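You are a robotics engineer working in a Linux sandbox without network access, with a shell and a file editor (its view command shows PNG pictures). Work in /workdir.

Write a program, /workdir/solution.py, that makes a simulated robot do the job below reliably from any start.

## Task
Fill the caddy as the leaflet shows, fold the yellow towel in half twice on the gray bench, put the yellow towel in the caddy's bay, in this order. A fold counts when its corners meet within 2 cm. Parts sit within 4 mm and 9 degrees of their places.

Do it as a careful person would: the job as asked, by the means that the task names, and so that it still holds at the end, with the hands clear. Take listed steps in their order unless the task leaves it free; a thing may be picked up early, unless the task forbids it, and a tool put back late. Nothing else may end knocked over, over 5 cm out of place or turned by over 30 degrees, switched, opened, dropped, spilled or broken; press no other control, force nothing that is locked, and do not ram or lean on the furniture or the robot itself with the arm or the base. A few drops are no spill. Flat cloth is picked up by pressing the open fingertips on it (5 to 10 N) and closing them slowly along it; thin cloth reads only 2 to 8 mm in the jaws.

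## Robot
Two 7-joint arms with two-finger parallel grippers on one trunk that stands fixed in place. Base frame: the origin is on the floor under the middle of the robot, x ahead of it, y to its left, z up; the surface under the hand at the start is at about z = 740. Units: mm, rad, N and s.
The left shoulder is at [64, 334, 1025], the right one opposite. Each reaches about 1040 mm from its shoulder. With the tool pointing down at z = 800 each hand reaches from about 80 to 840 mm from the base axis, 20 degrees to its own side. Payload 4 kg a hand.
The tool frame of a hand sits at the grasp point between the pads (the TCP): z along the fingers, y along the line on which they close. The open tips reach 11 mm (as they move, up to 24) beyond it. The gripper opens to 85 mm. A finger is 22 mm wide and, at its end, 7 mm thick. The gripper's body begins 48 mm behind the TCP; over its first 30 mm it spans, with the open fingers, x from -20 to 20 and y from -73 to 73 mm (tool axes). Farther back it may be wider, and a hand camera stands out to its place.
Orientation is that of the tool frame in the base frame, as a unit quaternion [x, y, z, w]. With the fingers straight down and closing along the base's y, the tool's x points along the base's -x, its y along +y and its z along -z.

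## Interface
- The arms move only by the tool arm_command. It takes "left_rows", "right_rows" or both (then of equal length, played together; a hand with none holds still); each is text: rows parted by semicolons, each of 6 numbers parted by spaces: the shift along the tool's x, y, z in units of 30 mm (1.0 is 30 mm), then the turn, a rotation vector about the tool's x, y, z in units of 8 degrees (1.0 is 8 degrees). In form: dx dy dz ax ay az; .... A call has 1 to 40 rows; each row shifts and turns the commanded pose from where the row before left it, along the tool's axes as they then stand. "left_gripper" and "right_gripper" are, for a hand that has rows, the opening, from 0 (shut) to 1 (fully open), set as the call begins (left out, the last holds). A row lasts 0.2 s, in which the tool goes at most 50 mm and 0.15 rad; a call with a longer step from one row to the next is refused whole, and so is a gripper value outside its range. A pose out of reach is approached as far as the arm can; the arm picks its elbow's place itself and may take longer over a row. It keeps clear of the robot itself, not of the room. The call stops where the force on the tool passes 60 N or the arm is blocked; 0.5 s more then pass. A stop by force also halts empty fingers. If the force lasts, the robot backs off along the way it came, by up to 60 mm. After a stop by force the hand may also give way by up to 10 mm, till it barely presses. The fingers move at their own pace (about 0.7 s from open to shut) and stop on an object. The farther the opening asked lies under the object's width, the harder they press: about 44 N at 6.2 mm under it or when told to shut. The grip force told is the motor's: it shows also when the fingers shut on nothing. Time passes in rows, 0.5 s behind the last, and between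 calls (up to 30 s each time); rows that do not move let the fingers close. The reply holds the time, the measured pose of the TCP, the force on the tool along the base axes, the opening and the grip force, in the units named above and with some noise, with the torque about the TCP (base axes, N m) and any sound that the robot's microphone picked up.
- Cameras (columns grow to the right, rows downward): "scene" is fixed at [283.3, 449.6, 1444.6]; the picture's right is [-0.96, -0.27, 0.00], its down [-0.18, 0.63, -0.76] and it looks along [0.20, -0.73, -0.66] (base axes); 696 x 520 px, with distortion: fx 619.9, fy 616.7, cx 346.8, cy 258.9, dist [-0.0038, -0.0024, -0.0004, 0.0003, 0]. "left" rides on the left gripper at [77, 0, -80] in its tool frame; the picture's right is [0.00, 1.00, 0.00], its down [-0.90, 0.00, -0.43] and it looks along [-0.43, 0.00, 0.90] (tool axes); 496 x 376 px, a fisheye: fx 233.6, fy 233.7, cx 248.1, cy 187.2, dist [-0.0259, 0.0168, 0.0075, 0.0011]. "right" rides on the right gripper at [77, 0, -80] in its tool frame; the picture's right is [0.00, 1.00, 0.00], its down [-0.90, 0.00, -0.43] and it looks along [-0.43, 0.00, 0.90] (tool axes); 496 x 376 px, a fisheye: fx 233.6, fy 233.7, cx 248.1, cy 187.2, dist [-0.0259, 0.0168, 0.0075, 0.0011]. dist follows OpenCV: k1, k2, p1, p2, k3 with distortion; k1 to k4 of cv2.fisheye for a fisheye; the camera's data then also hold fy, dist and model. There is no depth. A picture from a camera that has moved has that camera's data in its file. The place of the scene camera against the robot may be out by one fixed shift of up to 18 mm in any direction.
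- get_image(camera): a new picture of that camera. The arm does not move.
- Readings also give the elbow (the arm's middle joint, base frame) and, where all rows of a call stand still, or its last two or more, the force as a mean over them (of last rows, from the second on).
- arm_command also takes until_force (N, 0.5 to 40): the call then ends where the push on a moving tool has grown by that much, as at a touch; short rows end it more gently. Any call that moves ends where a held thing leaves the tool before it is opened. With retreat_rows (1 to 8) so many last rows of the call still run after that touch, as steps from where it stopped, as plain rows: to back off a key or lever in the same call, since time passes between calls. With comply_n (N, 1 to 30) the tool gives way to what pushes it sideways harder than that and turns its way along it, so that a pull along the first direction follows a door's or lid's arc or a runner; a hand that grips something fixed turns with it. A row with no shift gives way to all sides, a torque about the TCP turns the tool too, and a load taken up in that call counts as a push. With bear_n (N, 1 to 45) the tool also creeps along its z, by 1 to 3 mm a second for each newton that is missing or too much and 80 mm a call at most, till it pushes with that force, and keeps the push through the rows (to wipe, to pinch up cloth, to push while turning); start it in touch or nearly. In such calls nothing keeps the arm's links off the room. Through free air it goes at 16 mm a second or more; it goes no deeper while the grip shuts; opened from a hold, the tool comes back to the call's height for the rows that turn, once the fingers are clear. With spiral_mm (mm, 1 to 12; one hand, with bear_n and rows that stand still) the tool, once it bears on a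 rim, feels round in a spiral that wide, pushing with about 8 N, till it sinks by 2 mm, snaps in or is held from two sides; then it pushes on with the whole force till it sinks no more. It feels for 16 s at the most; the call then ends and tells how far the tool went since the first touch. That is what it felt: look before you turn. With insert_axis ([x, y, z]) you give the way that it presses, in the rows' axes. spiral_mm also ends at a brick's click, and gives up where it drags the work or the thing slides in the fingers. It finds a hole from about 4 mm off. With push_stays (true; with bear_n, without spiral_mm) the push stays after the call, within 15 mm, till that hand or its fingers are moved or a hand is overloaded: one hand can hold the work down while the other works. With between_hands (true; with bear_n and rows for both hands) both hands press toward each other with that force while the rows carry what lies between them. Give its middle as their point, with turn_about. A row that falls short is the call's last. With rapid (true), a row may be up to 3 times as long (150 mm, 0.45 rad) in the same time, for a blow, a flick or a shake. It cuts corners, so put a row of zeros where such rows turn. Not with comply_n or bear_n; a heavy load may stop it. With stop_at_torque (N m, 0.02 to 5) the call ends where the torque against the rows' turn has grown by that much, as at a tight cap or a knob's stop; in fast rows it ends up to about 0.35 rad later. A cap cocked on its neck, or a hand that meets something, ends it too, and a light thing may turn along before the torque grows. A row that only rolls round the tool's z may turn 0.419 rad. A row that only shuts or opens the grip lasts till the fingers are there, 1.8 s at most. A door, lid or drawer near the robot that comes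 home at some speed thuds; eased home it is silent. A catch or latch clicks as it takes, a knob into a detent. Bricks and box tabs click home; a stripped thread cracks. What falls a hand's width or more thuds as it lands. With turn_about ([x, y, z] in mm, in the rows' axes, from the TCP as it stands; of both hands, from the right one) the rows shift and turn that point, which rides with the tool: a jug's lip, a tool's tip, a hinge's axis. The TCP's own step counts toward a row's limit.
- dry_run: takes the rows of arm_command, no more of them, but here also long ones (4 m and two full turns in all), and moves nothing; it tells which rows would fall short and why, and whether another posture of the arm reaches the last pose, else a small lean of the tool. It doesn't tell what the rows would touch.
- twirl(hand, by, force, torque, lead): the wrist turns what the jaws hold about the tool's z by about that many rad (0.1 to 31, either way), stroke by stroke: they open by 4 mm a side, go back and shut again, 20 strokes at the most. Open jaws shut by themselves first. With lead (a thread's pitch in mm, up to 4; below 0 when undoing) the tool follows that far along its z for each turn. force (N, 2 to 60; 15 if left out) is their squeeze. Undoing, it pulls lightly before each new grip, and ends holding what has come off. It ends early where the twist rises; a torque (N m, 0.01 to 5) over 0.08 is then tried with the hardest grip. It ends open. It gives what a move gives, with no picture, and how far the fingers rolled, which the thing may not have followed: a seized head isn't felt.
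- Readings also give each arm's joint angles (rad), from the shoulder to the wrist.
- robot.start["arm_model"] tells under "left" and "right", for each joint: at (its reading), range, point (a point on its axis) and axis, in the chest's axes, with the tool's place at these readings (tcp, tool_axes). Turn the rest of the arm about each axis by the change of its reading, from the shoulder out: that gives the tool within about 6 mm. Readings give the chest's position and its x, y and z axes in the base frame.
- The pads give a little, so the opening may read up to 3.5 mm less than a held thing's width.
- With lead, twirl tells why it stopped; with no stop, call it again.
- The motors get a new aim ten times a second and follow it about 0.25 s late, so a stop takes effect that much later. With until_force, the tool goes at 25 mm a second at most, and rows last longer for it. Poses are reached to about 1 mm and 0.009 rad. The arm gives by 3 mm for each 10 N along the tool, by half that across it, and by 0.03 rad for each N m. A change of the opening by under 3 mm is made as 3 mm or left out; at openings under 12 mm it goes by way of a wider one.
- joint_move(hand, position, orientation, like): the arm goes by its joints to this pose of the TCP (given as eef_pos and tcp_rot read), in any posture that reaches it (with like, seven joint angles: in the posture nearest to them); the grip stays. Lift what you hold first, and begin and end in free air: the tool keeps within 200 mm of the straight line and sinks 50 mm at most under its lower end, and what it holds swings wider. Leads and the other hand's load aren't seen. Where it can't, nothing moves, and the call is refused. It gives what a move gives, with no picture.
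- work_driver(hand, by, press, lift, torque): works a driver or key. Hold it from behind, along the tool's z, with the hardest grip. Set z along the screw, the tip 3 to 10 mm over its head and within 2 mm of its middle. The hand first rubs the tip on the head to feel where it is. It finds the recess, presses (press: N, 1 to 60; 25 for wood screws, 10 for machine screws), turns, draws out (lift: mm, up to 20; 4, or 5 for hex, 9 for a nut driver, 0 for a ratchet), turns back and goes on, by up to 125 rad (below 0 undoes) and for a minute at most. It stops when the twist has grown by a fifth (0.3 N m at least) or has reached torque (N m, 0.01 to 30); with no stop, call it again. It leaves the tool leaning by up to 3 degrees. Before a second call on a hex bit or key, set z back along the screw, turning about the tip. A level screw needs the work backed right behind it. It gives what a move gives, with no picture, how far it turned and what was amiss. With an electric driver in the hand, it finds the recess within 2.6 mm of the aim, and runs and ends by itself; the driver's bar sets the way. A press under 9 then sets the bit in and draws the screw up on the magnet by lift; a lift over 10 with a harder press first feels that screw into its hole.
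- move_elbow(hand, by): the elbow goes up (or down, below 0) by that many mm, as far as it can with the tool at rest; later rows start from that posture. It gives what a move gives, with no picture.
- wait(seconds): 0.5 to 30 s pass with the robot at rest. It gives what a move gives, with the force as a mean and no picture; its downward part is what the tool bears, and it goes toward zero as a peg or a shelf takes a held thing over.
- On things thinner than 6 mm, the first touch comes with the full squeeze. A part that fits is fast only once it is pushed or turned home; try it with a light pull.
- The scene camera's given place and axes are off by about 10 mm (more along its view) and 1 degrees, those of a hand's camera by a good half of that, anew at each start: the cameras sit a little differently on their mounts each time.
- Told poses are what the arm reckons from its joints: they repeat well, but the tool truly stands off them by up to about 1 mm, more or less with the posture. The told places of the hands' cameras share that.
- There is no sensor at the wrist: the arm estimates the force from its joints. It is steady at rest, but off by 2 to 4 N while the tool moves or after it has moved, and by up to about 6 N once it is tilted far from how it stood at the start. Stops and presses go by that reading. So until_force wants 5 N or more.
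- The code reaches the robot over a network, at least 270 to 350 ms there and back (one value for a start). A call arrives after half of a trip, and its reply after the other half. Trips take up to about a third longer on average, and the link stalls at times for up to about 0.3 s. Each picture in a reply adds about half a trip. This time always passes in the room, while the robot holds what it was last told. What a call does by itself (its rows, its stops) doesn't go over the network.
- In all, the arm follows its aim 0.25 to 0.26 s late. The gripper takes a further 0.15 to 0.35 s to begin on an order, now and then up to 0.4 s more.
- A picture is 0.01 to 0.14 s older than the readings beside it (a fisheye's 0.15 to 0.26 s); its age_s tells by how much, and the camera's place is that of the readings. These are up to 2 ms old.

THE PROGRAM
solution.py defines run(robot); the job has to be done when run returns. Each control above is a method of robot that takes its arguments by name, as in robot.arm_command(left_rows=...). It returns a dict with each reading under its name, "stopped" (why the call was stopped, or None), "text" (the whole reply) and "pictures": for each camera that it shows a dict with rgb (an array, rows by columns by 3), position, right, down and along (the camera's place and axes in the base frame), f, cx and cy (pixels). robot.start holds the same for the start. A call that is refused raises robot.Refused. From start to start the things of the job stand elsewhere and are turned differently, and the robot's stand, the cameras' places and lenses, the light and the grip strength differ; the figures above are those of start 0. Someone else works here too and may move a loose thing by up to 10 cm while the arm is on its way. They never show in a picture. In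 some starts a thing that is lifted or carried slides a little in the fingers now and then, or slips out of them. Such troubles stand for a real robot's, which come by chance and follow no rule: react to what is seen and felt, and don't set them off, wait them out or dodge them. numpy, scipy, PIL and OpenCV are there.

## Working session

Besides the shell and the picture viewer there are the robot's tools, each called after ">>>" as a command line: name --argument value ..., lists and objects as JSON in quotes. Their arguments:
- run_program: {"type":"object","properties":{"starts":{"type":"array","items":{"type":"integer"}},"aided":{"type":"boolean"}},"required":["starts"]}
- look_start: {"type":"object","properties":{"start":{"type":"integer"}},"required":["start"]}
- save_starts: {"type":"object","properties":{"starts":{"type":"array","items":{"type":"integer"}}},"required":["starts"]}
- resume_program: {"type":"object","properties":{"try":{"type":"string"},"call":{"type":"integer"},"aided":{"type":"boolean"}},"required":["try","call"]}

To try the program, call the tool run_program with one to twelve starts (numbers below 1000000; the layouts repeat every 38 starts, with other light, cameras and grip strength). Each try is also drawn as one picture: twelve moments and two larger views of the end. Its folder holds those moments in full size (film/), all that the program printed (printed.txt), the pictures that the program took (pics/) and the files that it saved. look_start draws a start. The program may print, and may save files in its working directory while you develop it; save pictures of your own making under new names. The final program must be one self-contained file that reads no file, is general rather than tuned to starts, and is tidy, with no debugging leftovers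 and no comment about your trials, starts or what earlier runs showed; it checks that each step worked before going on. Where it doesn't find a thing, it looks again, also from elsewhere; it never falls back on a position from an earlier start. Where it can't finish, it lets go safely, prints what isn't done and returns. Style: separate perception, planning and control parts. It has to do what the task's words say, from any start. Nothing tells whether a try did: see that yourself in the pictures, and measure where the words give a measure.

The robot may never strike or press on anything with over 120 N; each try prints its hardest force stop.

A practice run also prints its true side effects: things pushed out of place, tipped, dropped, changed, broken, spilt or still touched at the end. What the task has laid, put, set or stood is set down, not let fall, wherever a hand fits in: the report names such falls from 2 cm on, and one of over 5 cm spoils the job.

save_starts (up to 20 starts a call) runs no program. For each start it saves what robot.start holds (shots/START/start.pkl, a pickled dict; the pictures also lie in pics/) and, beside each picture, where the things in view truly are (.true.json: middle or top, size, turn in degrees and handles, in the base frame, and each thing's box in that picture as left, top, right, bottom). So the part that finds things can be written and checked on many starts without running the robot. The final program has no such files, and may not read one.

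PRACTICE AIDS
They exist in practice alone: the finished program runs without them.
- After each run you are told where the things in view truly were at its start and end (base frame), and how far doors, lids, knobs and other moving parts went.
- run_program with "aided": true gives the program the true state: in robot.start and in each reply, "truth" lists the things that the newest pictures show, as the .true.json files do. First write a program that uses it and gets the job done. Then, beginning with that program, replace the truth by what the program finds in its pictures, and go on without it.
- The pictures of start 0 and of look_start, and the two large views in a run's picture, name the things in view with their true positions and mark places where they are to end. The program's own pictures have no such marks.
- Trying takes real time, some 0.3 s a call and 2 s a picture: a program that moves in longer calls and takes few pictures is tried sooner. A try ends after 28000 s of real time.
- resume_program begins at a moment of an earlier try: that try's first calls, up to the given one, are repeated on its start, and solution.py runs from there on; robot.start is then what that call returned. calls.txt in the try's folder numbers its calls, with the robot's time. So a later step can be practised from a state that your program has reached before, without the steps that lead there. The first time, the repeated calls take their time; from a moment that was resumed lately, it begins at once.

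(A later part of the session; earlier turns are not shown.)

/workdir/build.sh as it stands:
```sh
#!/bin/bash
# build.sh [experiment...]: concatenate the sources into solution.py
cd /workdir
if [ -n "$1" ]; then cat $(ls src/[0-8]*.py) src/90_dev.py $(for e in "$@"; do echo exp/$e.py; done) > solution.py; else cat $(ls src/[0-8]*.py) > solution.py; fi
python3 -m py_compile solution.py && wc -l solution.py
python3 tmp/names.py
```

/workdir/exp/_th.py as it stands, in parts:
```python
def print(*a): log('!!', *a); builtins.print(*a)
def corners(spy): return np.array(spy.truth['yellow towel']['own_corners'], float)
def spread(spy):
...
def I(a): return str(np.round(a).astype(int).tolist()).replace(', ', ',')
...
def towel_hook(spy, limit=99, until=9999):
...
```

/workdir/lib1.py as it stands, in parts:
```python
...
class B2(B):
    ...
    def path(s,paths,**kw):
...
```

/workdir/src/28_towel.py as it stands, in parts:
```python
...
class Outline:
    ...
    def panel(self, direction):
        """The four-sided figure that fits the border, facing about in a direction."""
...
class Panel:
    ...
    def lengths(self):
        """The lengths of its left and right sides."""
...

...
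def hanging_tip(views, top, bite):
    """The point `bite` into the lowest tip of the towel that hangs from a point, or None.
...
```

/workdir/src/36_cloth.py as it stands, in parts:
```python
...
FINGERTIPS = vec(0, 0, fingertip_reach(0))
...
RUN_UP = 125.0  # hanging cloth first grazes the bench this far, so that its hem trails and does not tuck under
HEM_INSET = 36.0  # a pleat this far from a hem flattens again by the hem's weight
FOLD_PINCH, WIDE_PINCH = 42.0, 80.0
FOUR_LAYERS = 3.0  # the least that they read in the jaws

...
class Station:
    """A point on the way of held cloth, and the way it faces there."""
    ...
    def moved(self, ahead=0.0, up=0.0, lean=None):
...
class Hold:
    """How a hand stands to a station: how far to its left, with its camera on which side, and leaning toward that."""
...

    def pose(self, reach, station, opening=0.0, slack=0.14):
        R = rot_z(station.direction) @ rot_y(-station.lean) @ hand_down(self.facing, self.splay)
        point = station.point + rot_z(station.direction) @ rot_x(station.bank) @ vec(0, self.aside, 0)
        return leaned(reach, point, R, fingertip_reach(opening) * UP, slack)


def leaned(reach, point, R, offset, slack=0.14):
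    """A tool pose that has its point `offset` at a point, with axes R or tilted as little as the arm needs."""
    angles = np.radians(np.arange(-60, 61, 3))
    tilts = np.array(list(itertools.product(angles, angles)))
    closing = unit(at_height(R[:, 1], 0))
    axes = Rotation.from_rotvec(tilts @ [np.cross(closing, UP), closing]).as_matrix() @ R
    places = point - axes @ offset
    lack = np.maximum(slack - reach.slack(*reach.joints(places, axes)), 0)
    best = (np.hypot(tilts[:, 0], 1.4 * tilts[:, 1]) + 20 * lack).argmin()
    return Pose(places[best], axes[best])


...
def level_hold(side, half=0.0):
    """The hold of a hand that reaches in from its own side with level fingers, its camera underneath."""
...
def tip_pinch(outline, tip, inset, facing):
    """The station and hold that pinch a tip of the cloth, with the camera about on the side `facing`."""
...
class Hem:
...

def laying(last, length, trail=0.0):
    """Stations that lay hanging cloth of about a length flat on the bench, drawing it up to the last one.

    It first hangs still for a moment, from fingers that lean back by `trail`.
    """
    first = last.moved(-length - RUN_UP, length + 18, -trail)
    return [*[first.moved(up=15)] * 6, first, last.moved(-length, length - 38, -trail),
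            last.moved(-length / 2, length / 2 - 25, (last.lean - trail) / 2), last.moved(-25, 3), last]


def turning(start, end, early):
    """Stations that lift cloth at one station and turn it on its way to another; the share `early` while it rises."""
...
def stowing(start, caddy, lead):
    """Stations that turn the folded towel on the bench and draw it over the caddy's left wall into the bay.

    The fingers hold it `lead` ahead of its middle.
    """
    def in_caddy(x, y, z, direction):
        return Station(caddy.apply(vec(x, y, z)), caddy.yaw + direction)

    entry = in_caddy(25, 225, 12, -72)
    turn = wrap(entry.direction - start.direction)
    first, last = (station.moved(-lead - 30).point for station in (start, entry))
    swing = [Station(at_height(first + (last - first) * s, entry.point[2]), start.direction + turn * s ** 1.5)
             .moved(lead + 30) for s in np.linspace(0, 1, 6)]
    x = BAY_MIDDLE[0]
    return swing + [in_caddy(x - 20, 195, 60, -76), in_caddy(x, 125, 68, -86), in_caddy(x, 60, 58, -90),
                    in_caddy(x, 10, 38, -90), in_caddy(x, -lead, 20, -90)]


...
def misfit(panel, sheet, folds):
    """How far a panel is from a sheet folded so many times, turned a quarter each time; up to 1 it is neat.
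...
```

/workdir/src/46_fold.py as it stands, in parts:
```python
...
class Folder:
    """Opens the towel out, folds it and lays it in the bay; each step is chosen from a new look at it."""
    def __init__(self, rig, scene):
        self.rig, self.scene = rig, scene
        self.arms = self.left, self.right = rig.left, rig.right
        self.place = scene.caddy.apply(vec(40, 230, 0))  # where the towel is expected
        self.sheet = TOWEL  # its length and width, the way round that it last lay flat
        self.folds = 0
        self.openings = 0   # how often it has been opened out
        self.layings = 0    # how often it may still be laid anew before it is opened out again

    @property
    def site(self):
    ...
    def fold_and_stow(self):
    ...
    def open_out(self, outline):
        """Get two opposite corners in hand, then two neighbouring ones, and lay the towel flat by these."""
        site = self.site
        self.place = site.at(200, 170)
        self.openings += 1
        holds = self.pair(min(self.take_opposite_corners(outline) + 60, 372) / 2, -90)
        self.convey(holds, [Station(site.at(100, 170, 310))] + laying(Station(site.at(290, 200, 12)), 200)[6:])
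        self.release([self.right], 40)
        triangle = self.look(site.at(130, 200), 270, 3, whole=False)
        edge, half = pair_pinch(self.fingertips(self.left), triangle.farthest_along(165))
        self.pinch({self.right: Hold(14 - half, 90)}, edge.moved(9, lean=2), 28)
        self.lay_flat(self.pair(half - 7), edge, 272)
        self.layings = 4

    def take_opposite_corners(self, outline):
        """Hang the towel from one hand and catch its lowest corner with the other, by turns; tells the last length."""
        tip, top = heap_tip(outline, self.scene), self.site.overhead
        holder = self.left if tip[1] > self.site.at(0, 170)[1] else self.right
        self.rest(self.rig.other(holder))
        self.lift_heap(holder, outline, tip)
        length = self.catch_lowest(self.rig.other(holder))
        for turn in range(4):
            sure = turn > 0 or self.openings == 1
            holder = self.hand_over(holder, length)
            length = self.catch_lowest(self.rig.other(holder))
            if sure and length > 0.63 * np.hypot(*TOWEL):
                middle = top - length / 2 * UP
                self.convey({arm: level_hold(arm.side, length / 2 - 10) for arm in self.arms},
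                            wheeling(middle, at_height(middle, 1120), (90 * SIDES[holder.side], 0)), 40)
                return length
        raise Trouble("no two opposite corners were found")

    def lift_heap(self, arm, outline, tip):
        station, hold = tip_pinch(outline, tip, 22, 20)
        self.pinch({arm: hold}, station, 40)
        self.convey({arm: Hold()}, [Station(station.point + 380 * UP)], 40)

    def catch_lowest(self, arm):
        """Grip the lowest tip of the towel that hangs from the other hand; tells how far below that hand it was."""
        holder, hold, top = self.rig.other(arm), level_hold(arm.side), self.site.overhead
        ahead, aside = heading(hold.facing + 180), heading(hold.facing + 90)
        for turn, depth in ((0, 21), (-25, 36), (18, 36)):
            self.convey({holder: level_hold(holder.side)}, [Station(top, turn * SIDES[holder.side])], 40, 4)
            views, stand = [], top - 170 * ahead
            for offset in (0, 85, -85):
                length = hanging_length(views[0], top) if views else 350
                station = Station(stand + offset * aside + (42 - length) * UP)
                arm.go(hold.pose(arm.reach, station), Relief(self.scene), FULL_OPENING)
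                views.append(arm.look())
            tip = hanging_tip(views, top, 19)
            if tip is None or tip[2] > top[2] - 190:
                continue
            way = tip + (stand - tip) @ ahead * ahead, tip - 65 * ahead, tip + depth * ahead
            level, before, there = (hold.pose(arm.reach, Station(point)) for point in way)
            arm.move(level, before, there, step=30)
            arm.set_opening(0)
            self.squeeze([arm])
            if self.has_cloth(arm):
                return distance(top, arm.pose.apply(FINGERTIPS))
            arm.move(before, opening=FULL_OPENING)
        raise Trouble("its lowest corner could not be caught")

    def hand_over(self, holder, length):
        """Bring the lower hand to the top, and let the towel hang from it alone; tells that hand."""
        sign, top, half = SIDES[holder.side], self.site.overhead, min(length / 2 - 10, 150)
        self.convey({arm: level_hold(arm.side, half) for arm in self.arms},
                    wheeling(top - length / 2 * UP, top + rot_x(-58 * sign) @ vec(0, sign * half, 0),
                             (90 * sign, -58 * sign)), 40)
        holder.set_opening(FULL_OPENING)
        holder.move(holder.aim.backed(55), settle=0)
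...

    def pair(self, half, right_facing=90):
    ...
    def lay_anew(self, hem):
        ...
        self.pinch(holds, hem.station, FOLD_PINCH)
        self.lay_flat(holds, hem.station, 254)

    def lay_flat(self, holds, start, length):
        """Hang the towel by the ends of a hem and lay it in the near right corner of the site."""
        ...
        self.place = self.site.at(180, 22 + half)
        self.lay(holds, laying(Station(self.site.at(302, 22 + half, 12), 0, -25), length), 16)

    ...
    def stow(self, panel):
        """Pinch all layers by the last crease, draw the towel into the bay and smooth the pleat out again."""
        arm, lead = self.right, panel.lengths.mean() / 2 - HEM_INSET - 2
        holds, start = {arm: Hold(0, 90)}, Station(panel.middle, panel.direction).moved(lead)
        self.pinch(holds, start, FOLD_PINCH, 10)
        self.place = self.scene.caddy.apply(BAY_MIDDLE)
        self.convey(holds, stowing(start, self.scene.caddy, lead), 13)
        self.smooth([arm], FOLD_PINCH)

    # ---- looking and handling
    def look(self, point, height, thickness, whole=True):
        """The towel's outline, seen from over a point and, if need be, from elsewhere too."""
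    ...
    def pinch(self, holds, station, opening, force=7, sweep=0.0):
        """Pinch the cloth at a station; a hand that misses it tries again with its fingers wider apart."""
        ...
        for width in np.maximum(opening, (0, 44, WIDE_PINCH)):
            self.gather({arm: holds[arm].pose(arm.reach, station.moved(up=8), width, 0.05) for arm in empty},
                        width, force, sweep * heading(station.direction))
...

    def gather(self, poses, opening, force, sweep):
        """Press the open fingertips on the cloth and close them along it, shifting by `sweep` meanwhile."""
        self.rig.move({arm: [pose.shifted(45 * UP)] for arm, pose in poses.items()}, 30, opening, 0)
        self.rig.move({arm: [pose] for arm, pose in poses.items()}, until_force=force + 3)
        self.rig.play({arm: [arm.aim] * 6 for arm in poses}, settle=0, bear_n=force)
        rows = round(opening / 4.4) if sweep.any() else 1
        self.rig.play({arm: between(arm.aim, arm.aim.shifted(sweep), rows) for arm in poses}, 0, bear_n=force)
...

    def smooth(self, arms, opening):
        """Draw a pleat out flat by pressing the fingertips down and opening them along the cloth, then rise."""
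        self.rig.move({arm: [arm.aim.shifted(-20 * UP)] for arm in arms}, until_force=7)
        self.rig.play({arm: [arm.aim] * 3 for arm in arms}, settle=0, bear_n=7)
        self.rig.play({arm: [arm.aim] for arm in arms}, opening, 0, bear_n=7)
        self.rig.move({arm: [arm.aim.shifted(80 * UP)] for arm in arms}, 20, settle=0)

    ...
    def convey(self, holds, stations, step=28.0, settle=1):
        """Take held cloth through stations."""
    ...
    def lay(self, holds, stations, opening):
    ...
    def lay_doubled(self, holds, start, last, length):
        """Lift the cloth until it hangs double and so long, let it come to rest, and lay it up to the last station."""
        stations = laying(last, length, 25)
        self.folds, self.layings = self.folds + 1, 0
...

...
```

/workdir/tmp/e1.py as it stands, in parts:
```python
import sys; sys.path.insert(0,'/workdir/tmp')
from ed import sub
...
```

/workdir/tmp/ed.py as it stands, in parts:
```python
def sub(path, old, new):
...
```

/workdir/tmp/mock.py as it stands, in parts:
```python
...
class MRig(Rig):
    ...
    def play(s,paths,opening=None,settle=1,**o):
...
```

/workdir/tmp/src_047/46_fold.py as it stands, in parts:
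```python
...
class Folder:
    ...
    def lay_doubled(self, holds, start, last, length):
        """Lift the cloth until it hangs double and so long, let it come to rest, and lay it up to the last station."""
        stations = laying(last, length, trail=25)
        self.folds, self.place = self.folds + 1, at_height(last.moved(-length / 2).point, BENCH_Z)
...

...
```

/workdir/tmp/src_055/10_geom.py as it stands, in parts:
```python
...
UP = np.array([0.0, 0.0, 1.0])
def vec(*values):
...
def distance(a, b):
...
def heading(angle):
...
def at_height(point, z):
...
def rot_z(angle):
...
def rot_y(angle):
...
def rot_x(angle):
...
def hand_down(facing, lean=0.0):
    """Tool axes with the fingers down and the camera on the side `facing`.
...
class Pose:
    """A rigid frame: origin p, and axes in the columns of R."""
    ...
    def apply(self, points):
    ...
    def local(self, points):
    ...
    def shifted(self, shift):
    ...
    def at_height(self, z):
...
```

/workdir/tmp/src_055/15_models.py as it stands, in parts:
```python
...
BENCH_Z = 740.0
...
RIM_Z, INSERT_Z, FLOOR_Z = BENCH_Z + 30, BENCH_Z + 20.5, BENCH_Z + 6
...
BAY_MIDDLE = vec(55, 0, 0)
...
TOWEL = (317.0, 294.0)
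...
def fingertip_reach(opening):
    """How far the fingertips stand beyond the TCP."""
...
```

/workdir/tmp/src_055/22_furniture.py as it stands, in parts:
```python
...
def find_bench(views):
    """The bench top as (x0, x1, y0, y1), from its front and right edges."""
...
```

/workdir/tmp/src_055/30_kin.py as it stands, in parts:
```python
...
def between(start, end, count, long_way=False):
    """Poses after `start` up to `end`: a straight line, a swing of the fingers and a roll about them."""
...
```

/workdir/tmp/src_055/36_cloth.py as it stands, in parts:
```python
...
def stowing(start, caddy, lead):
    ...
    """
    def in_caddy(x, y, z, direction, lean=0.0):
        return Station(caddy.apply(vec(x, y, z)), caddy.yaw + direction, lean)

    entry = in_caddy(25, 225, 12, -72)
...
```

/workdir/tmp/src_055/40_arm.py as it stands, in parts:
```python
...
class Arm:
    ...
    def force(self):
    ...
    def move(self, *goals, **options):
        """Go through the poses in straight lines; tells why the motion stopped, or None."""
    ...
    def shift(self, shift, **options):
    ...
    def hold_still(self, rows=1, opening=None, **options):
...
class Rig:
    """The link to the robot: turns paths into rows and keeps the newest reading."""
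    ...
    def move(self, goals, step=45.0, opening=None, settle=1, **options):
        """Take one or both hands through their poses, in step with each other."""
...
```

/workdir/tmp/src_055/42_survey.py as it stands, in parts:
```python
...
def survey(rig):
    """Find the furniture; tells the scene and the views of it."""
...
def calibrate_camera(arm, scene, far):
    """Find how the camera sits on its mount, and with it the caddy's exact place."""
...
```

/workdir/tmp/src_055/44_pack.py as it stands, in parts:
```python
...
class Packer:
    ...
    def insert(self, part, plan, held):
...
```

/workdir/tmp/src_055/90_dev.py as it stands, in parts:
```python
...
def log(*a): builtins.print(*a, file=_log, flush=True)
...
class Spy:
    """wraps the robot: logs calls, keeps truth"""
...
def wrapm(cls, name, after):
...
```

```bash
cd /workdir; cp -r src tmp/src_057; cat > tmp/e2.py <<'EOF'
import sys; sys.path.insert(0,'/workdir/tmp')
from ed import sub
P='src/36_cloth.py'; F='src/46_fold.py'
sub(P,'''    def pose(self, reach, station, opening=0.0, slack=0.14):
        R = rot_z(station.direction) @ rot_y(-station.lean) @ hand_down(self.facing, self.splay)
        point = station.point + rot_z(station.direction) @ rot_x(station.bank) @ vec(0, self.aside, 0)
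        return leaned(reach, point, R, fingertip_reach(opening) * UP, slack)


def leaned(reach, point, R, offset, slack=0.14):
    """A tool pose that has its point `offset` at a point, with axes R or tilted as little as the arm needs."""
''','''    def pose(self, reach, station, opening=0.0, slack=0.14, evenness=0.7):
        R = rot_z(station.direction) @ rot_y(-station.lean) @ hand_down(self.facing, self.splay)
        point = station.point + rot_z(station.direction) @ rot_x(station.bank) @ vec(0, self.aside, 0)
        return leaned(reach, point, R, fingertip_reach(opening) * UP, slack, evenness)

    def pressing(self, reach, station, opening):
        """The pose in which both open fingertips are about to bear on the cloth."""
        return self.pose(reach, station.moved(up=8), opening, 0.05, 5)


def leaned(reach, point, R, offset, slack=0.14, evenness=0.7):
    """A tool pose that has its point `offset` at a point, with axes R or tilted as little as the arm needs.

    A tilt that lifts one finger above the other counts `evenness` times as much as one that does not.
    """
''')
sub(P,"best = (np.hypot(tilts[:, 0], 1.4 * tilts[:, 1]) + 20 * lack).argmin()","best = (np.hypot(evenness * tilts[:, 0], tilts[:, 1]) + 14 * lack).argmin()")
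sub(P,'''def laying(last, length, trail=0.0):
    """Stations that lay hanging cloth of about a length flat on the bench, drawing it up to the last one.

    It first hangs still for a moment, from fingers that lean back by `trail`.
    """
    first = last.moved(-length - RUN_UP, length + 18, -trail)
''','''def laying(last, length, spare=0.0, trail=0.0):
    """Stations that lay hanging cloth of a length, or up to `spare` more, flat on the bench up to the last one.

    It first hangs still for a moment, from fingers that lean back by `trail`.
    """
    first = last.moved(-length - spare - RUN_UP, length + spare + 18, -trail)
''')
sub(P,'''    def in_caddy(x, y, z, direction):
        return Station(caddy.apply(vec(x, y, z)), caddy.yaw + direction)
''','''    def in_caddy(x, y, z, direction, lean=0.0):
        return Station(caddy.apply(vec(x, y, z)), caddy.yaw + direction, lean)
''')
sub(P,'''    return swing + [in_caddy(x - 20, 195, 60, -76), in_caddy(x, 125, 68, -86), in_caddy(x, 60, 58, -90),
                    in_caddy(x, 10, 38, -90), in_caddy(x, -lead, 20, -90)]''',
'''    return swing + [in_caddy(x - 20, 195, 55, -76), in_caddy(x, 125, 60, -86), in_caddy(x, 70, 55, -90),
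                    in_caddy(x, 5 - lead, 34, -90, 15), in_caddy(x, -lead, 16, -90, 15)]''')
sub(P,"entry = in_caddy(25, 225, 12, -72)","entry = in_caddy(25, 225, 22, -72)")
sub(P,"FOUR_LAYERS = 3.0  # the least that they read in the jaws","FOUR_LAYERS, EIGHT_LAYERS = 3.0, 3.8  # the least that they read in the jaws")

sub(F,'''        self.pinch({self.right: Hold(14 - half, 90)}, edge.moved(9, lean=2), 28)
        self.lay_flat(self.pair(half - 7), edge, 272)
        self.layings = 4
''','''        self.pinch({self.right: Hold(14 - half, 90)}, edge.moved(11, lean=2), FOLD_PINCH)
        self.lay_flat({self.left: Hold(half - 7, 90, 20), self.right: Hold(7 - half, 90)}, edge, 250)
        self.layings = 3
''')
sub(F,"min(self.take_opposite_corners(outline) + 60, 372) / 2","min(self.take_opposite_corners(outline) + 50, 385) / 2")
sub(F,"if sure and length > 0.63 * np.hypot(*TOWEL):","if sure and length > 0.68 * np.hypot(*TOWEL):")
sub(F,"level_hold(arm.side, length / 2 - 10) for arm","level_hold(arm.side, length / 2 - 20) for arm")
sub(F,"min(length / 2 - 10, 150)","min(length / 2 - 25, 150)")
sub(F,'''        station, hold = tip_pinch(outline, tip, 22, 20)
        self.pinch({arm: hold}, station, 40)''','''        station, hold = tip_pinch(outline, tip, 28, 20)
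        self.pinch({arm: hold}, station, FOLD_PINCH)''')
sub(F,"for turn, depth in ((0, 21), (-25, 36), (18, 36)):","for turn, depth, bite in ((0, 25, 2), (-25, 32, 10), (18, 36, 19)):")
sub(F,"tip = hanging_tip(views, top, 19)","tip = hanging_tip(views, top, bite)")
sub(F,"self.lay_flat(holds, hem.station, 254)","self.lay_flat(holds, hem.station, 228)")
sub(F,"0, -25), length), 16)","0, -25), length, 25), 16)")
sub(F,"stations = laying(last, length, 25)","stations = laying(last, length, trail=25)")
sub(F,'''        arm, lead = self.right, panel.lengths.mean() / 2 - HEM_INSET - 2
        holds, start = {arm: Hold(0, 90)}, Station(panel.middle, panel.direction).moved(lead)
        self.pinch(holds, start, FOLD_PINCH, 10)
        self.place = self.scene.caddy.apply(BAY_MIDDLE)
        self.convey(holds, stowing(start, self.scene.caddy, lead), 13)
        self.smooth([arm], FOLD_PINCH)
''','''        arm, sweep = self.right, 2 - WIDE_PINCH / 2
        lead = panel.lengths.mean() / 2 - self.crease_inset - WIDE_PINCH / 2 + sweep
        holds, start = {arm: Hold(0, 90)}, Station(panel.middle, panel.direction).moved(lead)
        self.pinch(holds, start.moved(-sweep), WIDE_PINCH, 10, sweep)
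        stations = [start.moved(up=14)]
        if arm.width < EIGHT_LAYERS and self.crease_inset > 0:
            self.crease_inset = -4
        else:
            self.place, stations = self.scene.caddy.apply(BAY_MIDDLE), stowing(start, self.scene.caddy, lead)
        self.unpleat(holds, stations)

    def unpleat(self, holds, stations):
        """Take the pinched towel through stations, and draw its pleat out flat with the leading fingertip."""
        arm, last = self.right, stations[-1]
        self.convey(holds, stations + [last.moved(lean=-15)], 13)
        self.press({arm: arm.aim.shifted(-16 * UP)}, 6)
        arm.hold_still(1, WIDE_PINCH, bear_n=6)
        self.rig.play({arm: between(arm.aim, arm.aim.shifted(35 * heading(last.direction)), 7)}, bear_n=6)
        arm.shift(80 * UP, step=20, settle=0)
''')
sub(F,'''        self.layings = 0    # how often it may still be laid anew before it is opened out again
''','''        self.layings = 0    # how often it may still be laid anew before it is opened out again
        self.crease_inset = 14  # how far behind the last crease the leading finger sets down to pick it up
''')
sub(F,'''            self.gather({arm: holds[arm].pose(arm.reach, station.moved(up=8), width, 0.05) for arm in empty},''','''            self.gather({arm: holds[arm].pressing(arm.reach, station, width) for arm in empty},''')
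sub(F,'''        self.rig.move({arm: [pose] for arm, pose in poses.items()}, until_force=force + 3)
        self.rig.play({arm: [arm.aim] * 6 for arm in poses}, settle=0, bear_n=force)
''','''        self.press(poses, force)
''')
sub(F,'''    def smooth(self, arms, opening):''','''    def press(self, poses, force):
        """Lower hands toward poses until they touch, and on until they bear with a force."""
        self.rig.move({arm: [pose] for arm, pose in poses.items()}, until_force=force + 3)
        self.rig.play({arm: [arm.aim] * 6 for arm in poses}, settle=0, bear_n=force)

    def smooth(self, arms, opening):''')
sub(F,'''        self.rig.move({arm: [arm.aim.shifted(-20 * UP)] for arm in arms}, until_force=7)
        self.rig.play({arm: [arm.aim] * 3 for arm in arms}, settle=0, bear_n=7)
''','''        self.press({arm: arm.aim.shifted(-14 * UP) for arm in arms}, 7)
''')
EOF
python3 tmp/e2.py; cat tmp/mock.py; cat tmp/ed.py
```

```text
import sys; sys.path.insert(0,'/workdir')
from dev import *
def segd(a,b,c,d):
    s=np.linspace(0,1,12)[:,None]; return np.linalg.norm((a+(b-a)*s)[:,None]-(c+(d-c)*s)[None],axis=2).min()
def links(reach,pose):
    w=pose.p-reach.hand*pose.R[:,2]; t=w-reach.shoulder; d=min(np.linalg.norm(t),734.9); al=unit(t)
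    rise=np.arccos((reach.upper**2+d*d-reach.fore**2)/(2*reach.upper*d)); e=reach.shoulder+reach.upper*(np.cos(rise)*al+np.sin(rise)*unit(UP-al*al[2]))
    return [(reach.shoulder,e,55),(e,w,50),(w,pose.backed(110).p,46),(pose.backed(110).p,pose.p,20),(pose.apply(vec(40,0,-105)),pose.apply(vec(80,0,-105)),22)]
class Fake(Outline):
    def __init__(s,corners):
        c=np.array(corners); b=np.vstack([np.linspace(p,q,int(distance(p,q)/1.5),endpoint=False) for p,q in zip(c,np.roll(c,-1,0))])
        Outline.__init__(s,b,[])
        assert s.area>0
def rect(c,d,l,w): return Fake([c+rot_z(d)@vec(a*l/2,b*w/2,0) for a,b in ((1,1),(-1,1),(-1,-1),(1,-1))])
class MRig(Rig):
    def __init__(s,st):
        class R: pass
        R.start=st; s.robot=R; s.reading=dict(st); s.left,s.right=Arm(s,'left'),Arm(s,'right'); s.tag=''; s.stats={}
        for a in (s.left,s.right): s.put(a,PARKED[a.side],a.reach.posture([PARKED[a.side]])[0][0]); s.reading[a.side+'_finger_force']=40; s.reading[a.side+'_width']=3
    def put(s,a,p,q):
        s.reading.update({a.side+'_eef_pos':p.p,a.side+'_tcp_rot':Rotation.from_matrix(p.R).as_quat(),a.side+'_joint angles':q,a.side+'_elbow':[0,0,2000]}); a.aim=p
    def play(s,paths,opening=None,settle=1,**o):
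        st=s.stats.setdefault(s.tag,[9,999,0,0]); n=len(next(iter(paths.values()))); st[3]+=0.2*(n+settle)+1
        if o.get('until_force')==6: n=max(1,n//3)
        for k in range(n):
            for a,path in paths.items():
                sl,q=a.reach.follow([path[k]],a.joints); old=st[0]; st[0]=min(st[0],sl); s.put(a,path[k],q)
                if sl<0<=old: print('  SLACK',s.tag,sys._getframe(2).f_code.co_name,sys._getframe(3).f_code.co_name,a.side,k,n,path[k].p,path[k].R[:,2],round(path[k].yaw),q)
                if 'bear_n' in o: st[2]=max(st[2],np.degrees(np.arccos(-path[k].R[2,2])))
            oc=st[1]
            if k%2==0: st[1]=min(st[1],min(segd(a,b,c,d)-r-r2 for a,b,r in links(s.left.reach,s.left.aim) for c,d,r2 in links(s.right.reach,s.right.aim)))
            if st[1]<10<=oc: print('  CLEAR',s.tag,sys._getframe(2).f_code.co_name,k,n,s.left.aim.p,s.left.aim.R[:,2],s.right.aim.p,s.right.aim.R[:,2])
Arm.look=lambda s:None
def regroup(s,goal,onward=None): print('REGROUP',s.side,s.rig.tag); s.rig.put(s,goal,s.reach.posture([goal])[0][0])
Arm.regroup=regroup
Q=[]
LL=[]
import dev; dev.hanging_length=lambda v,t: np.clip(LL[-1]+19,200,400); dev.hanging_tip=lambda v,top,b: top-vec(20,10,LL.pop()); dev.find_towel=lambda *a: Q.pop(0)()
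def sim(i,swap=False):
    rig=MRig(pickle.load(open(f'shots/{i}/start.pkl','rb'))); be=bench_true(i); C=caddy_true(i)
    if i==21: be=(395,1175,-810,570)
    if i==24: be=(245,1025,-910,470)
    sc=Scene(be,C,Pose([500,-700,740]),Pose([be[0]+570,be[2]+690,740])); F=Folder(rig,sc); S=F.site
    A,B=TOWEL[::-1] if not swap else TOWEL
    tw=at_height(truth0(i)['yellow towel']['centre'],740)
    rig.tag='fetch'; Q[:]=[lambda:rect(tw,30,150,150)]; F.fetch()
    for tag,shape in (('openR',[S.at(330,60),S.at(240,210),S.at(110,200),S.at(170,70)]),('openL',[S.at(330,160),S.at(240,410),S.at(110,200),S.at(170,170)])):
        rig.tag=tag; F.rest(F.left); Q[:]=[lambda:Fake([S.at(290,390),S.at(80,180),S.at(290,0)])]; LL[:]=[380,100,100,200,100,100]
        F.openings=0; F.open_out(Fake(shape))
    for k in range(2):
        rig.tag='relay'+'NRF'[k]; Q[:]=[lambda:0]*9; Q[0]=lambda:rect(F.place,0,A,B); F.rest(F.left); o=F.look(F.place,400,3); F.lay_anew(list(hems(o))[k])
    for tag,d,l,w in (('fold1',0,A-36,B),('fold2',28,B,A/2),('stow',0,B/2,A/2),('end',-90,B/2,A/2)):
        rig.tag=tag; Q[0]=lambda:rect(F.place,d,l,w); F.advance()
    print(i,S.corner[:2].round(),' '.join(f'{k} {v[0]:.2f}/{v[1]:.0f}/{v[2]:.0f}' for k,v in rig.stats.items()), [round(v[3]) for v in rig.stats.values()] if i==3 else '')
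for f in [0]:
    dev.watch_caddy=lambda *a:0
    for i in eval(sys.argv[1]): sim(i,len(sys.argv)>2)
def sub(path, old, new):
    path='/workdir/'+path
    s=open(path).read(); assert s.count(old)==1,(path,old[:60],s.count(old)); open(path,'w').write(s.replace(old,new))
```

```bash
cd /workdir; sed -i 's/s.reading\[a.side+._width.\]=3/s.reading[a.side+"_width"]=4/' tmp/mock.py; (timeout 280 python3 tmp/mock.py 21,10 > tmp/o1.txt 2>&1 &  timeout 280 python3 tmp/mock.py 4,8 > tmp/o2.txt 2>&1 & timeout 280 python3 tmp/mock.py 13,3 > tmp/o3.txt 2>&1 ; wait); cat tmp/o[123].txt | cut -c1-260
```

```text
21 [395.  68.] fetch 0.14/185/0 openR 0.08/48/4 openL 0.08/48/4 relayN 0.14/138/0 relayR 0.06/15/15 fold1 0.15/58/0 fold2 0.02/44/11 stow 0.09/106/15 end 0.86/542/0 
10 [395. -28.] fetch 0.14/203/0 openR 0.14/44/2 openL 0.14/44/2 relayN 0.14/121/0 relayR 0.00/22/3 fold1 0.15/88/0 fold2 0.14/41/8 stow 0.26/100/15 end 0.88/549/0 
4 [280. -13.] fetch 0.16/194/0 openR 0.14/49/2 openL 0.14/49/2 relayN 0.17/123/0 relayR 0.15/71/0 fold1 0.18/113/0 fold2 0.33/41/8 stow 0.38/90/15 end 0.61/549/0 
8 [395. -70.] fetch 0.15/183/0 openR 0.15/49/2 openL 0.15/49/2 relayN 0.15/145/0 relayR 0.04/13/0 fold1 0.14/100/0 fold2 0.17/41/8 stow 0.27/101/15 end 0.51/550/0 
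13 [280.  25.] fetch 0.14/164/0 openR 0.14/43/2 openL 0.14/43/2 relayN 0.15/123/0 relayR 0.15/72/0 fold1 0.14/104/0 fold2 0.19/41/8 stow 0.28/90/15 end 0.76/548/0 
3 [345.  83.] fetch 0.14/189/0 openR 0.05/38/2 openL 0.05/38/2 relayN 0.14/137/0 relayR 0.08/42/9 fold1 0.14/69/0 fold2 0.14/42/8 stow 0.16/105/15 end 0.97/545/0 [31, 145, 150, 34, 39, 35, 34, 41, 4]
```

```bash
cd /workdir; cat > exp/lab5.py <<'EOF'
LIMIT = 520
def run(robot):
    spy = Spy(robot); rig = Rig(spy)
    def rel(self, tag, direction, pic=False):
        mid = (self.left.pose.apply(FINGERTIPS) + self.right.pose.apply(FINGERTIPS)) / 2
        log(f'!!     {tag}#{spy.n} w{self.left.width}/{self.right.width}', I(Pose(at_height(mid, BENCH_Z), rot_z(direction)).local(corners(spy))))
        if pic: self.left.look()
    def hang(self, tag):
        l, r = self.left.pose.apply(FINGERTIPS), self.right.pose.apply(FINGERTIPS); C = corners(spy) - (l + r) / 2
        o = np.argsort(C[:, 2]); lo = o[:2][np.argsort(-C[o[:2], 1])]; hi = o[2:][np.argsort(-C[o[2:], 1])]
        log(f'!!     {tag}#{spy.n} d{distance(l, r):.0f} w{self.left.width}/{self.right.width} top', I(C[hi]), 'low', I(C[lo]))
    taut = Folder.tauten
    def tauten(self):
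        half = taut(self); hang(self, 'taut')
        if START % 2 == 0:
            rig.play({a: [a.aim.shifted(vec(x, 0, 0)) for x in (65, -65, 0)] for a in self.arms}, settle=6, rapid=True); hang(self, 'shaken')
        return half
    Folder.tauten = tauten
    def lay_doubled(self, holds, start, last, length):
        stations = laying(last, length, trail=25)
        self.folds, self.layings = self.folds + 1, 0
        rel(self, 'pinched', start.direction)
        self.convey(holds, turning(start, stations[0], 0) + stations[:5]); rel(self, 'hang', last.direction)
        self.place = at_height(last.moved(-length / 2).point, BENCH_Z)
        self.lay(holds, stations[6:], 16)
    Folder.lay_doubled = lay_doubled
    neat = Folder.is_neat
    def lab_neat(self, panel, folds): return misfit(panel, self.sheet, folds) < 1.8 if folds else neat(self, panel, 0)
    Folder.is_neat = lab_neat
    own = lambda self: I(Pose(self.right.pose.apply(FINGERTIPS), rot_z(self.right.pose.yaw - 90)).local(corners(spy)))
    unp = Folder.unpleat
    def unpleat(self, holds, stations):
        log(f'!!     held#{spy.n} w{self.right.width}/{self.right.grip_force:.0f}', spread(spy), own(self)); self.right.look()
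        unp(self, holds, stations); log(f'!!     unpleated#{spy.n}', spread(spy), own(self))
    Folder.unpleat = unpleat
    wrapm(Folder, 'smooth', lambda self, r, arms, op: log(f'!!   smoothed#{spy.n}', [a.width for a in arms], spread(spy)))
    towel_hook(spy, 30, LIMIT)
    try:
        scene, views = survey(rig); folder = Folder(rig, scene)
        calibrate_camera(rig.right, scene, views); scene.bench = find_bench(views); log('> mount', rig.right.mount.round(2).tolist())
        folder.fold_and_stow(); print('DONE', spread(spy), I(scene.caddy.local(corners(spy))))
        arm = rig.right
        for k in range(6):
            panel = folder.look(folder.place, 270, 14).panel(scene.caddy.yaw - 90); log('!!   bay L', panel.lengths, 'W', panel.widths, I(panel.strays), I(panel.blunts))
            if spy.last['time'] > LIMIT or spread(spy) > 45 or panel.lengths.mean() < 135: break
            lead = panel.lengths.mean() / 2 - 14 - 78
            holds, start = {arm: Hold(0, 90)}, Station(at_height(panel.middle, FLOOR_Z), panel.direction).moved(lead)
            folder.pinch(holds, start.moved(38), 80, 10, -38)
            folder.unpleat(holds, [start.moved(-10, 50), start.moved(-5, 28, 15), start.moved(0, 10, 15)])
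            print('AGAIN', spread(spy), I(scene.caddy.local(corners(spy))))
    except (Trouble, Enough) as t: print('FAILED', t)
EOF
./build.sh _th lab5
```

```text
2941 solution.py
TWICE run
```

>>> run_program --starts '[42,46,59,45]' --aided true

```text
start 42: the program ran to its end; ended at 532 s after 209 calls; force stops 0; side effects: none; picture: runs/058_start42/film.png
truly, at the start (base frame, mm): green caddy middle [421.0, -172.0, 755.0], turned -93.0 degrees; bamboo rib middle [493.0, -430.0, 776.0], turned -90.0 degrees; blue rib middle [536.0, -430.0, 776.0], turned -90.0 degrees; red rib middle [450.0, -430.0, 776.0], turned -90.0 degrees; slip jar middle [610.0, -544.0, 765.0], turned -40.0 degrees; texture roller middle [338.0, -433.0, 782.0], turned -72.0 degrees; round stamp middle [201.0, -505.0, 766.0], turned -175.0 degrees; square stamp middle [376.0, -558.0, 766.0], turned -91.0 degrees; slip brush middle [260.0, -390.0, 819.0], turned -90.0 degrees; yellow towel middle [418.0, 70.0, 758.0], its own corners [[377.0, 66.0, 741.0], [337.0, 136.0, 762.0], [471.0, 75.0, 741.0], [470.0, -30.0, 741.0]], 26% lying open; gray bench top [585.0, -120.0, 740.0], turned -90.0 degrees; caddy's bay top [476.0, -175.0, 746.0], turned -93.0 degrees; drying board middle [395.0, -430.0, 754.0], turned -90.0 degrees; throwing kit leaflet middle [769.0, -122.0, 873.0], turned -96.0 degrees
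truly, at the end (base frame, mm): green caddy middle [421.0, -172.0, 755.0], turned -93.0 degrees; bamboo rib middle [493.0, -430.0, 776.0], turned -90.0 degrees; blue rib middle [536.0, -430.0, 776.0], turned -90.0 degrees; red rib middle [450.0, -430.0, 776.0], turned -90.0 degrees; slip jar middle [610.0, -544.0, 765.0], turned -40.0 degrees; texture roller middle [338.0, -433.0, 782.0], turned -72.0 degrees; round stamp middle [201.0, -505.0, 766.0], turned -175.0 degrees; square stamp middle [376.0, -558.0, 766.0], turned -91.0 degrees; slip brush middle [260.0, -390.0, 819.0], turned -90.0 degrees; yellow towel middle [484.0, 116.0, 743.0], its own corners [[360.0, -55.0, 741.0], [317.0, 238.0, 750.0], [566.0, 282.0, 743.0], [576.0, 4.0, 742.0]], 85% lying open; gray bench top [585.0, -120.0, 740.0], turned -90.0 degrees; caddy's bay top [476.0, -175.0, 746.0], turned -93.0 degrees; throwing kit leaflet middle [769.0, -122.0, 873.0], turned -96.0 degrees
FAILED

start 46: the program ran to its end; ended at 447 s after 183 calls; force stops 0; side effects: none; picture: runs/058_start46/film.png
truly, at the start (base frame, mm): green caddy middle [664.0, -323.0, 755.0], turned -96.0 degrees; bamboo rib middle [702.0, -582.0, 776.0], turned -95.0 degrees; blue rib middle [745.0, -586.0, 776.0], turned -95.0 degrees; red rib middle [659.0, -579.0, 776.0], turned -95.0 degrees; slip jar middle [617.0, -509.0, 774.0], turned -156.0 degrees; texture roller middle [545.0, -725.0, 773.0], turned 30.0 degrees; round stamp middle [440.0, -435.0, 766.0], turned -101.0 degrees; square stamp middle [445.0, -612.0, 775.0], turned -180.0 degrees; slip brush middle [473.0, -524.0, 819.0], turned -95.0 degrees; yellow towel middle [696.0, -34.0, 759.0], its own corners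 [[652.0, -42.0, 741.0], [618.0, 41.0, 757.0], [743.0, -54.0, 768.0], [746.0, -127.0, 741.0]], 24% lying open; gray bench top [785.0, -270.0, 740.0], turned -90.0 degrees; caddy's bay top [719.0, -329.0, 746.0], turned -96.0 degrees; drying board middle [604.0, -574.0, 754.0], turned -95.0 degrees
truly, at the end (base frame, mm): green caddy middle [665.0, -323.0, 755.0], turned -96.0 degrees; bamboo rib middle [702.0, -582.0, 776.0], turned -95.0 degrees; blue rib middle [745.0, -586.0, 776.0], turned -95.0 degrees; red rib middle [659.0, -579.0, 776.0], turned -95.0 degrees; slip jar middle [617.0, -509.0, 774.0], turned -156.0 degrees; texture roller middle [545.0, -725.0, 773.0], turned 30.0 degrees; round stamp middle [440.0, -435.0, 766.0], turned -101.0 degrees; square stamp middle [445.0, -612.0, 775.0], turned -180.0 degrees; slip brush middle [473.0, -524.0, 819.0], turned -95.0 degrees; yellow towel middle [729.0, -296.0, 754.0], its own corners [[808.0, -239.0, 749.0], [810.0, -240.0, 748.0], [811.0, -239.0, 747.0], [810.0, -248.0, 756.0]], 23% lying open; gray bench top [785.0, -270.0, 740.0], turned -90.0 degrees; caddy's bay top [719.0, -329.0, 746.0], turned -96.0 degrees; throwing kit leaflet middle [956.0, -262.0, 873.0], turned -89.0 degrees; drying board middle [604.0, -574.0, 754.0], turned -95.0 degrees
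DONE 22 [[125,95,11],[126,95,9],[128,94,7],[132,77,19]]
AGAIN 18 [[132,100,10],[132,100,9],[134,100,7],[136,86,18]]
AGAIN 13 [[134,100,9],[136,99,8],[137,100,7],[137,91,16]]

start 59: the program ran to its end; ended at 532 s after 220 calls; force stops 0; side effects: none; picture: runs/058_start59/film.png
truly, at the start (base frame, mm): green caddy middle [605.0, -115.0, 755.0], turned -77.0 degrees; bamboo rib middle [693.0, -430.0, 776.0], turned -90.0 degrees; blue rib middle [736.0, -430.0, 776.0], turned -90.0 degrees; red rib middle [650.0, -430.0, 776.0], turned -90.0 degrees; slip jar middle [862.0, -429.0, 765.0], turned 119.0 degrees; texture roller middle [502.0, -296.0, 773.0], turned -137.0 degrees; round stamp middle [661.0, -352.0, 775.0], turned 56.0 degrees; square stamp middle [520.0, -491.0, 775.0], turned -45.0 degrees; slip brush middle [460.0, -390.0, 819.0], turned -90.0 degrees; yellow towel middle [662.0, 122.0, 759.0], its own corners [[611.0, 113.0, 741.0], [595.0, 196.0, 766.0], [720.0, 105.0, 741.0], [671.0, 22.0, 741.0]], 22% lying open; gray bench top [785.0, -120.0, 740.0], turned -90.0 degrees; caddy's bay top [659.0, -102.0, 746.0], turned -77.0 degrees; drying board middle [595.0, -430.0, 754.0], turned -90.0 degrees
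truly, at the end (base frame, mm): green caddy middle [605.0, -115.0, 755.0], turned -77.0 degrees; bamboo rib middle [693.0, -430.0, 776.0], turned -90.0 degrees; blue rib middle [736.0, -430.0, 776.0], turned -90.0 degrees; red rib middle [650.0, -430.0, 776.0], turned -90.0 degrees; slip jar middle [862.0, -429.0, 765.0], turned 119.0 degrees; texture roller middle [502.0, -296.0, 773.0], turned -137.0 degrees; round stamp middle [661.0, -352.0, 775.0], turned 56.0 degrees; square stamp middle [520.0, -491.0, 775.0], turned -45.0 degrees; slip brush middle [460.0, -390.0, 819.0], turned -90.0 degrees; yellow towel middle [593.0, 241.0, 742.0], its own corners [[455.0, 401.0, 741.0], [435.0, 107.0, 741.0], [691.0, 86.0, 753.0], [687.0, 375.0, 747.0]], 88% lying open; gray bench top [785.0, -120.0, 740.0], turned -90.0 degrees; caddy's bay top [659.0, -102.0, 746.0], turned -77.0 degrees
FAILED

start 45: the program ran to its end; ended at 569 s after 232 calls; force stops 0; side effects: none; picture: runs/058_start45/film.png
truly, at the start (base frame, mm): green caddy middle [609.0, -217.0, 755.0], turned -84.0 degrees; bamboo rib middle [623.0, -454.0, 776.0], turned -87.0 degrees; blue rib middle [666.0, -452.0, 776.0], turned -87.0 degrees; red rib middle [580.0, -456.0, 776.0], turned -87.0 degrees; slip jar middle [785.0, -544.0, 765.0], turned -40.0 degrees; texture roller middle [496.0, -630.0, 773.0], turned 53.0 degrees; round stamp middle [565.0, -584.0, 766.0], turned 108.0 degrees; square stamp middle [616.0, -377.0, 775.0], turned -11.0 degrees; slip brush middle [388.0, -425.0, 819.0], turned -87.0 degrees; yellow towel middle [596.0, 51.0, 758.0], its own corners [[558.0, 61.0, 743.0], [509.0, 123.0, 764.0], [673.0, 19.0, 741.0], [651.0, -46.0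, 748.0]], 24% lying open; gray bench top [735.0, -170.0, 740.0], turned -90.0 degrees; caddy's bay top [664.0, -212.0, 746.0], turned -84.0 degrees; drying board middle [525.0, -459.0, 754.0], turned -87.0 degrees
truly, at the end (base frame, mm): green caddy middle [609.0, -217.0, 755.0], turned -84.0 degrees; bamboo rib middle [623.0, -454.0, 776.0], turned -87.0 degrees; blue rib middle [666.0, -452.0, 776.0], turned -87.0 degrees; red rib middle [580.0, -456.0, 776.0], turned -87.0 degrees; slip jar middle [785.0, -544.0, 765.0], turned -40.0 degrees; texture roller middle [496.0, -630.0, 773.0], turned 53.0 degrees; round stamp middle [565.0, -584.0, 766.0], turned 108.0 degrees; square stamp middle [616.0, -377.0, 775.0], turned -11.0 degrees; slip brush middle [388.0, -425.0, 819.0], turned -87.0 degrees; yellow towel middle [529.0, 103.0, 742.0], its own corners [[379.0, 254.0, 741.0], [367.0, -38.0, 741.0], [678.0, -46.0, 750.0], [668.0, 241.0, 763.0]], 98% lying open; gray bench top [735.0, -170.0, 740.0], turned -90.0 degrees; caddy's bay top [664.0, -212.0, 746.0], turned -84.0 degrees
FAILED
```

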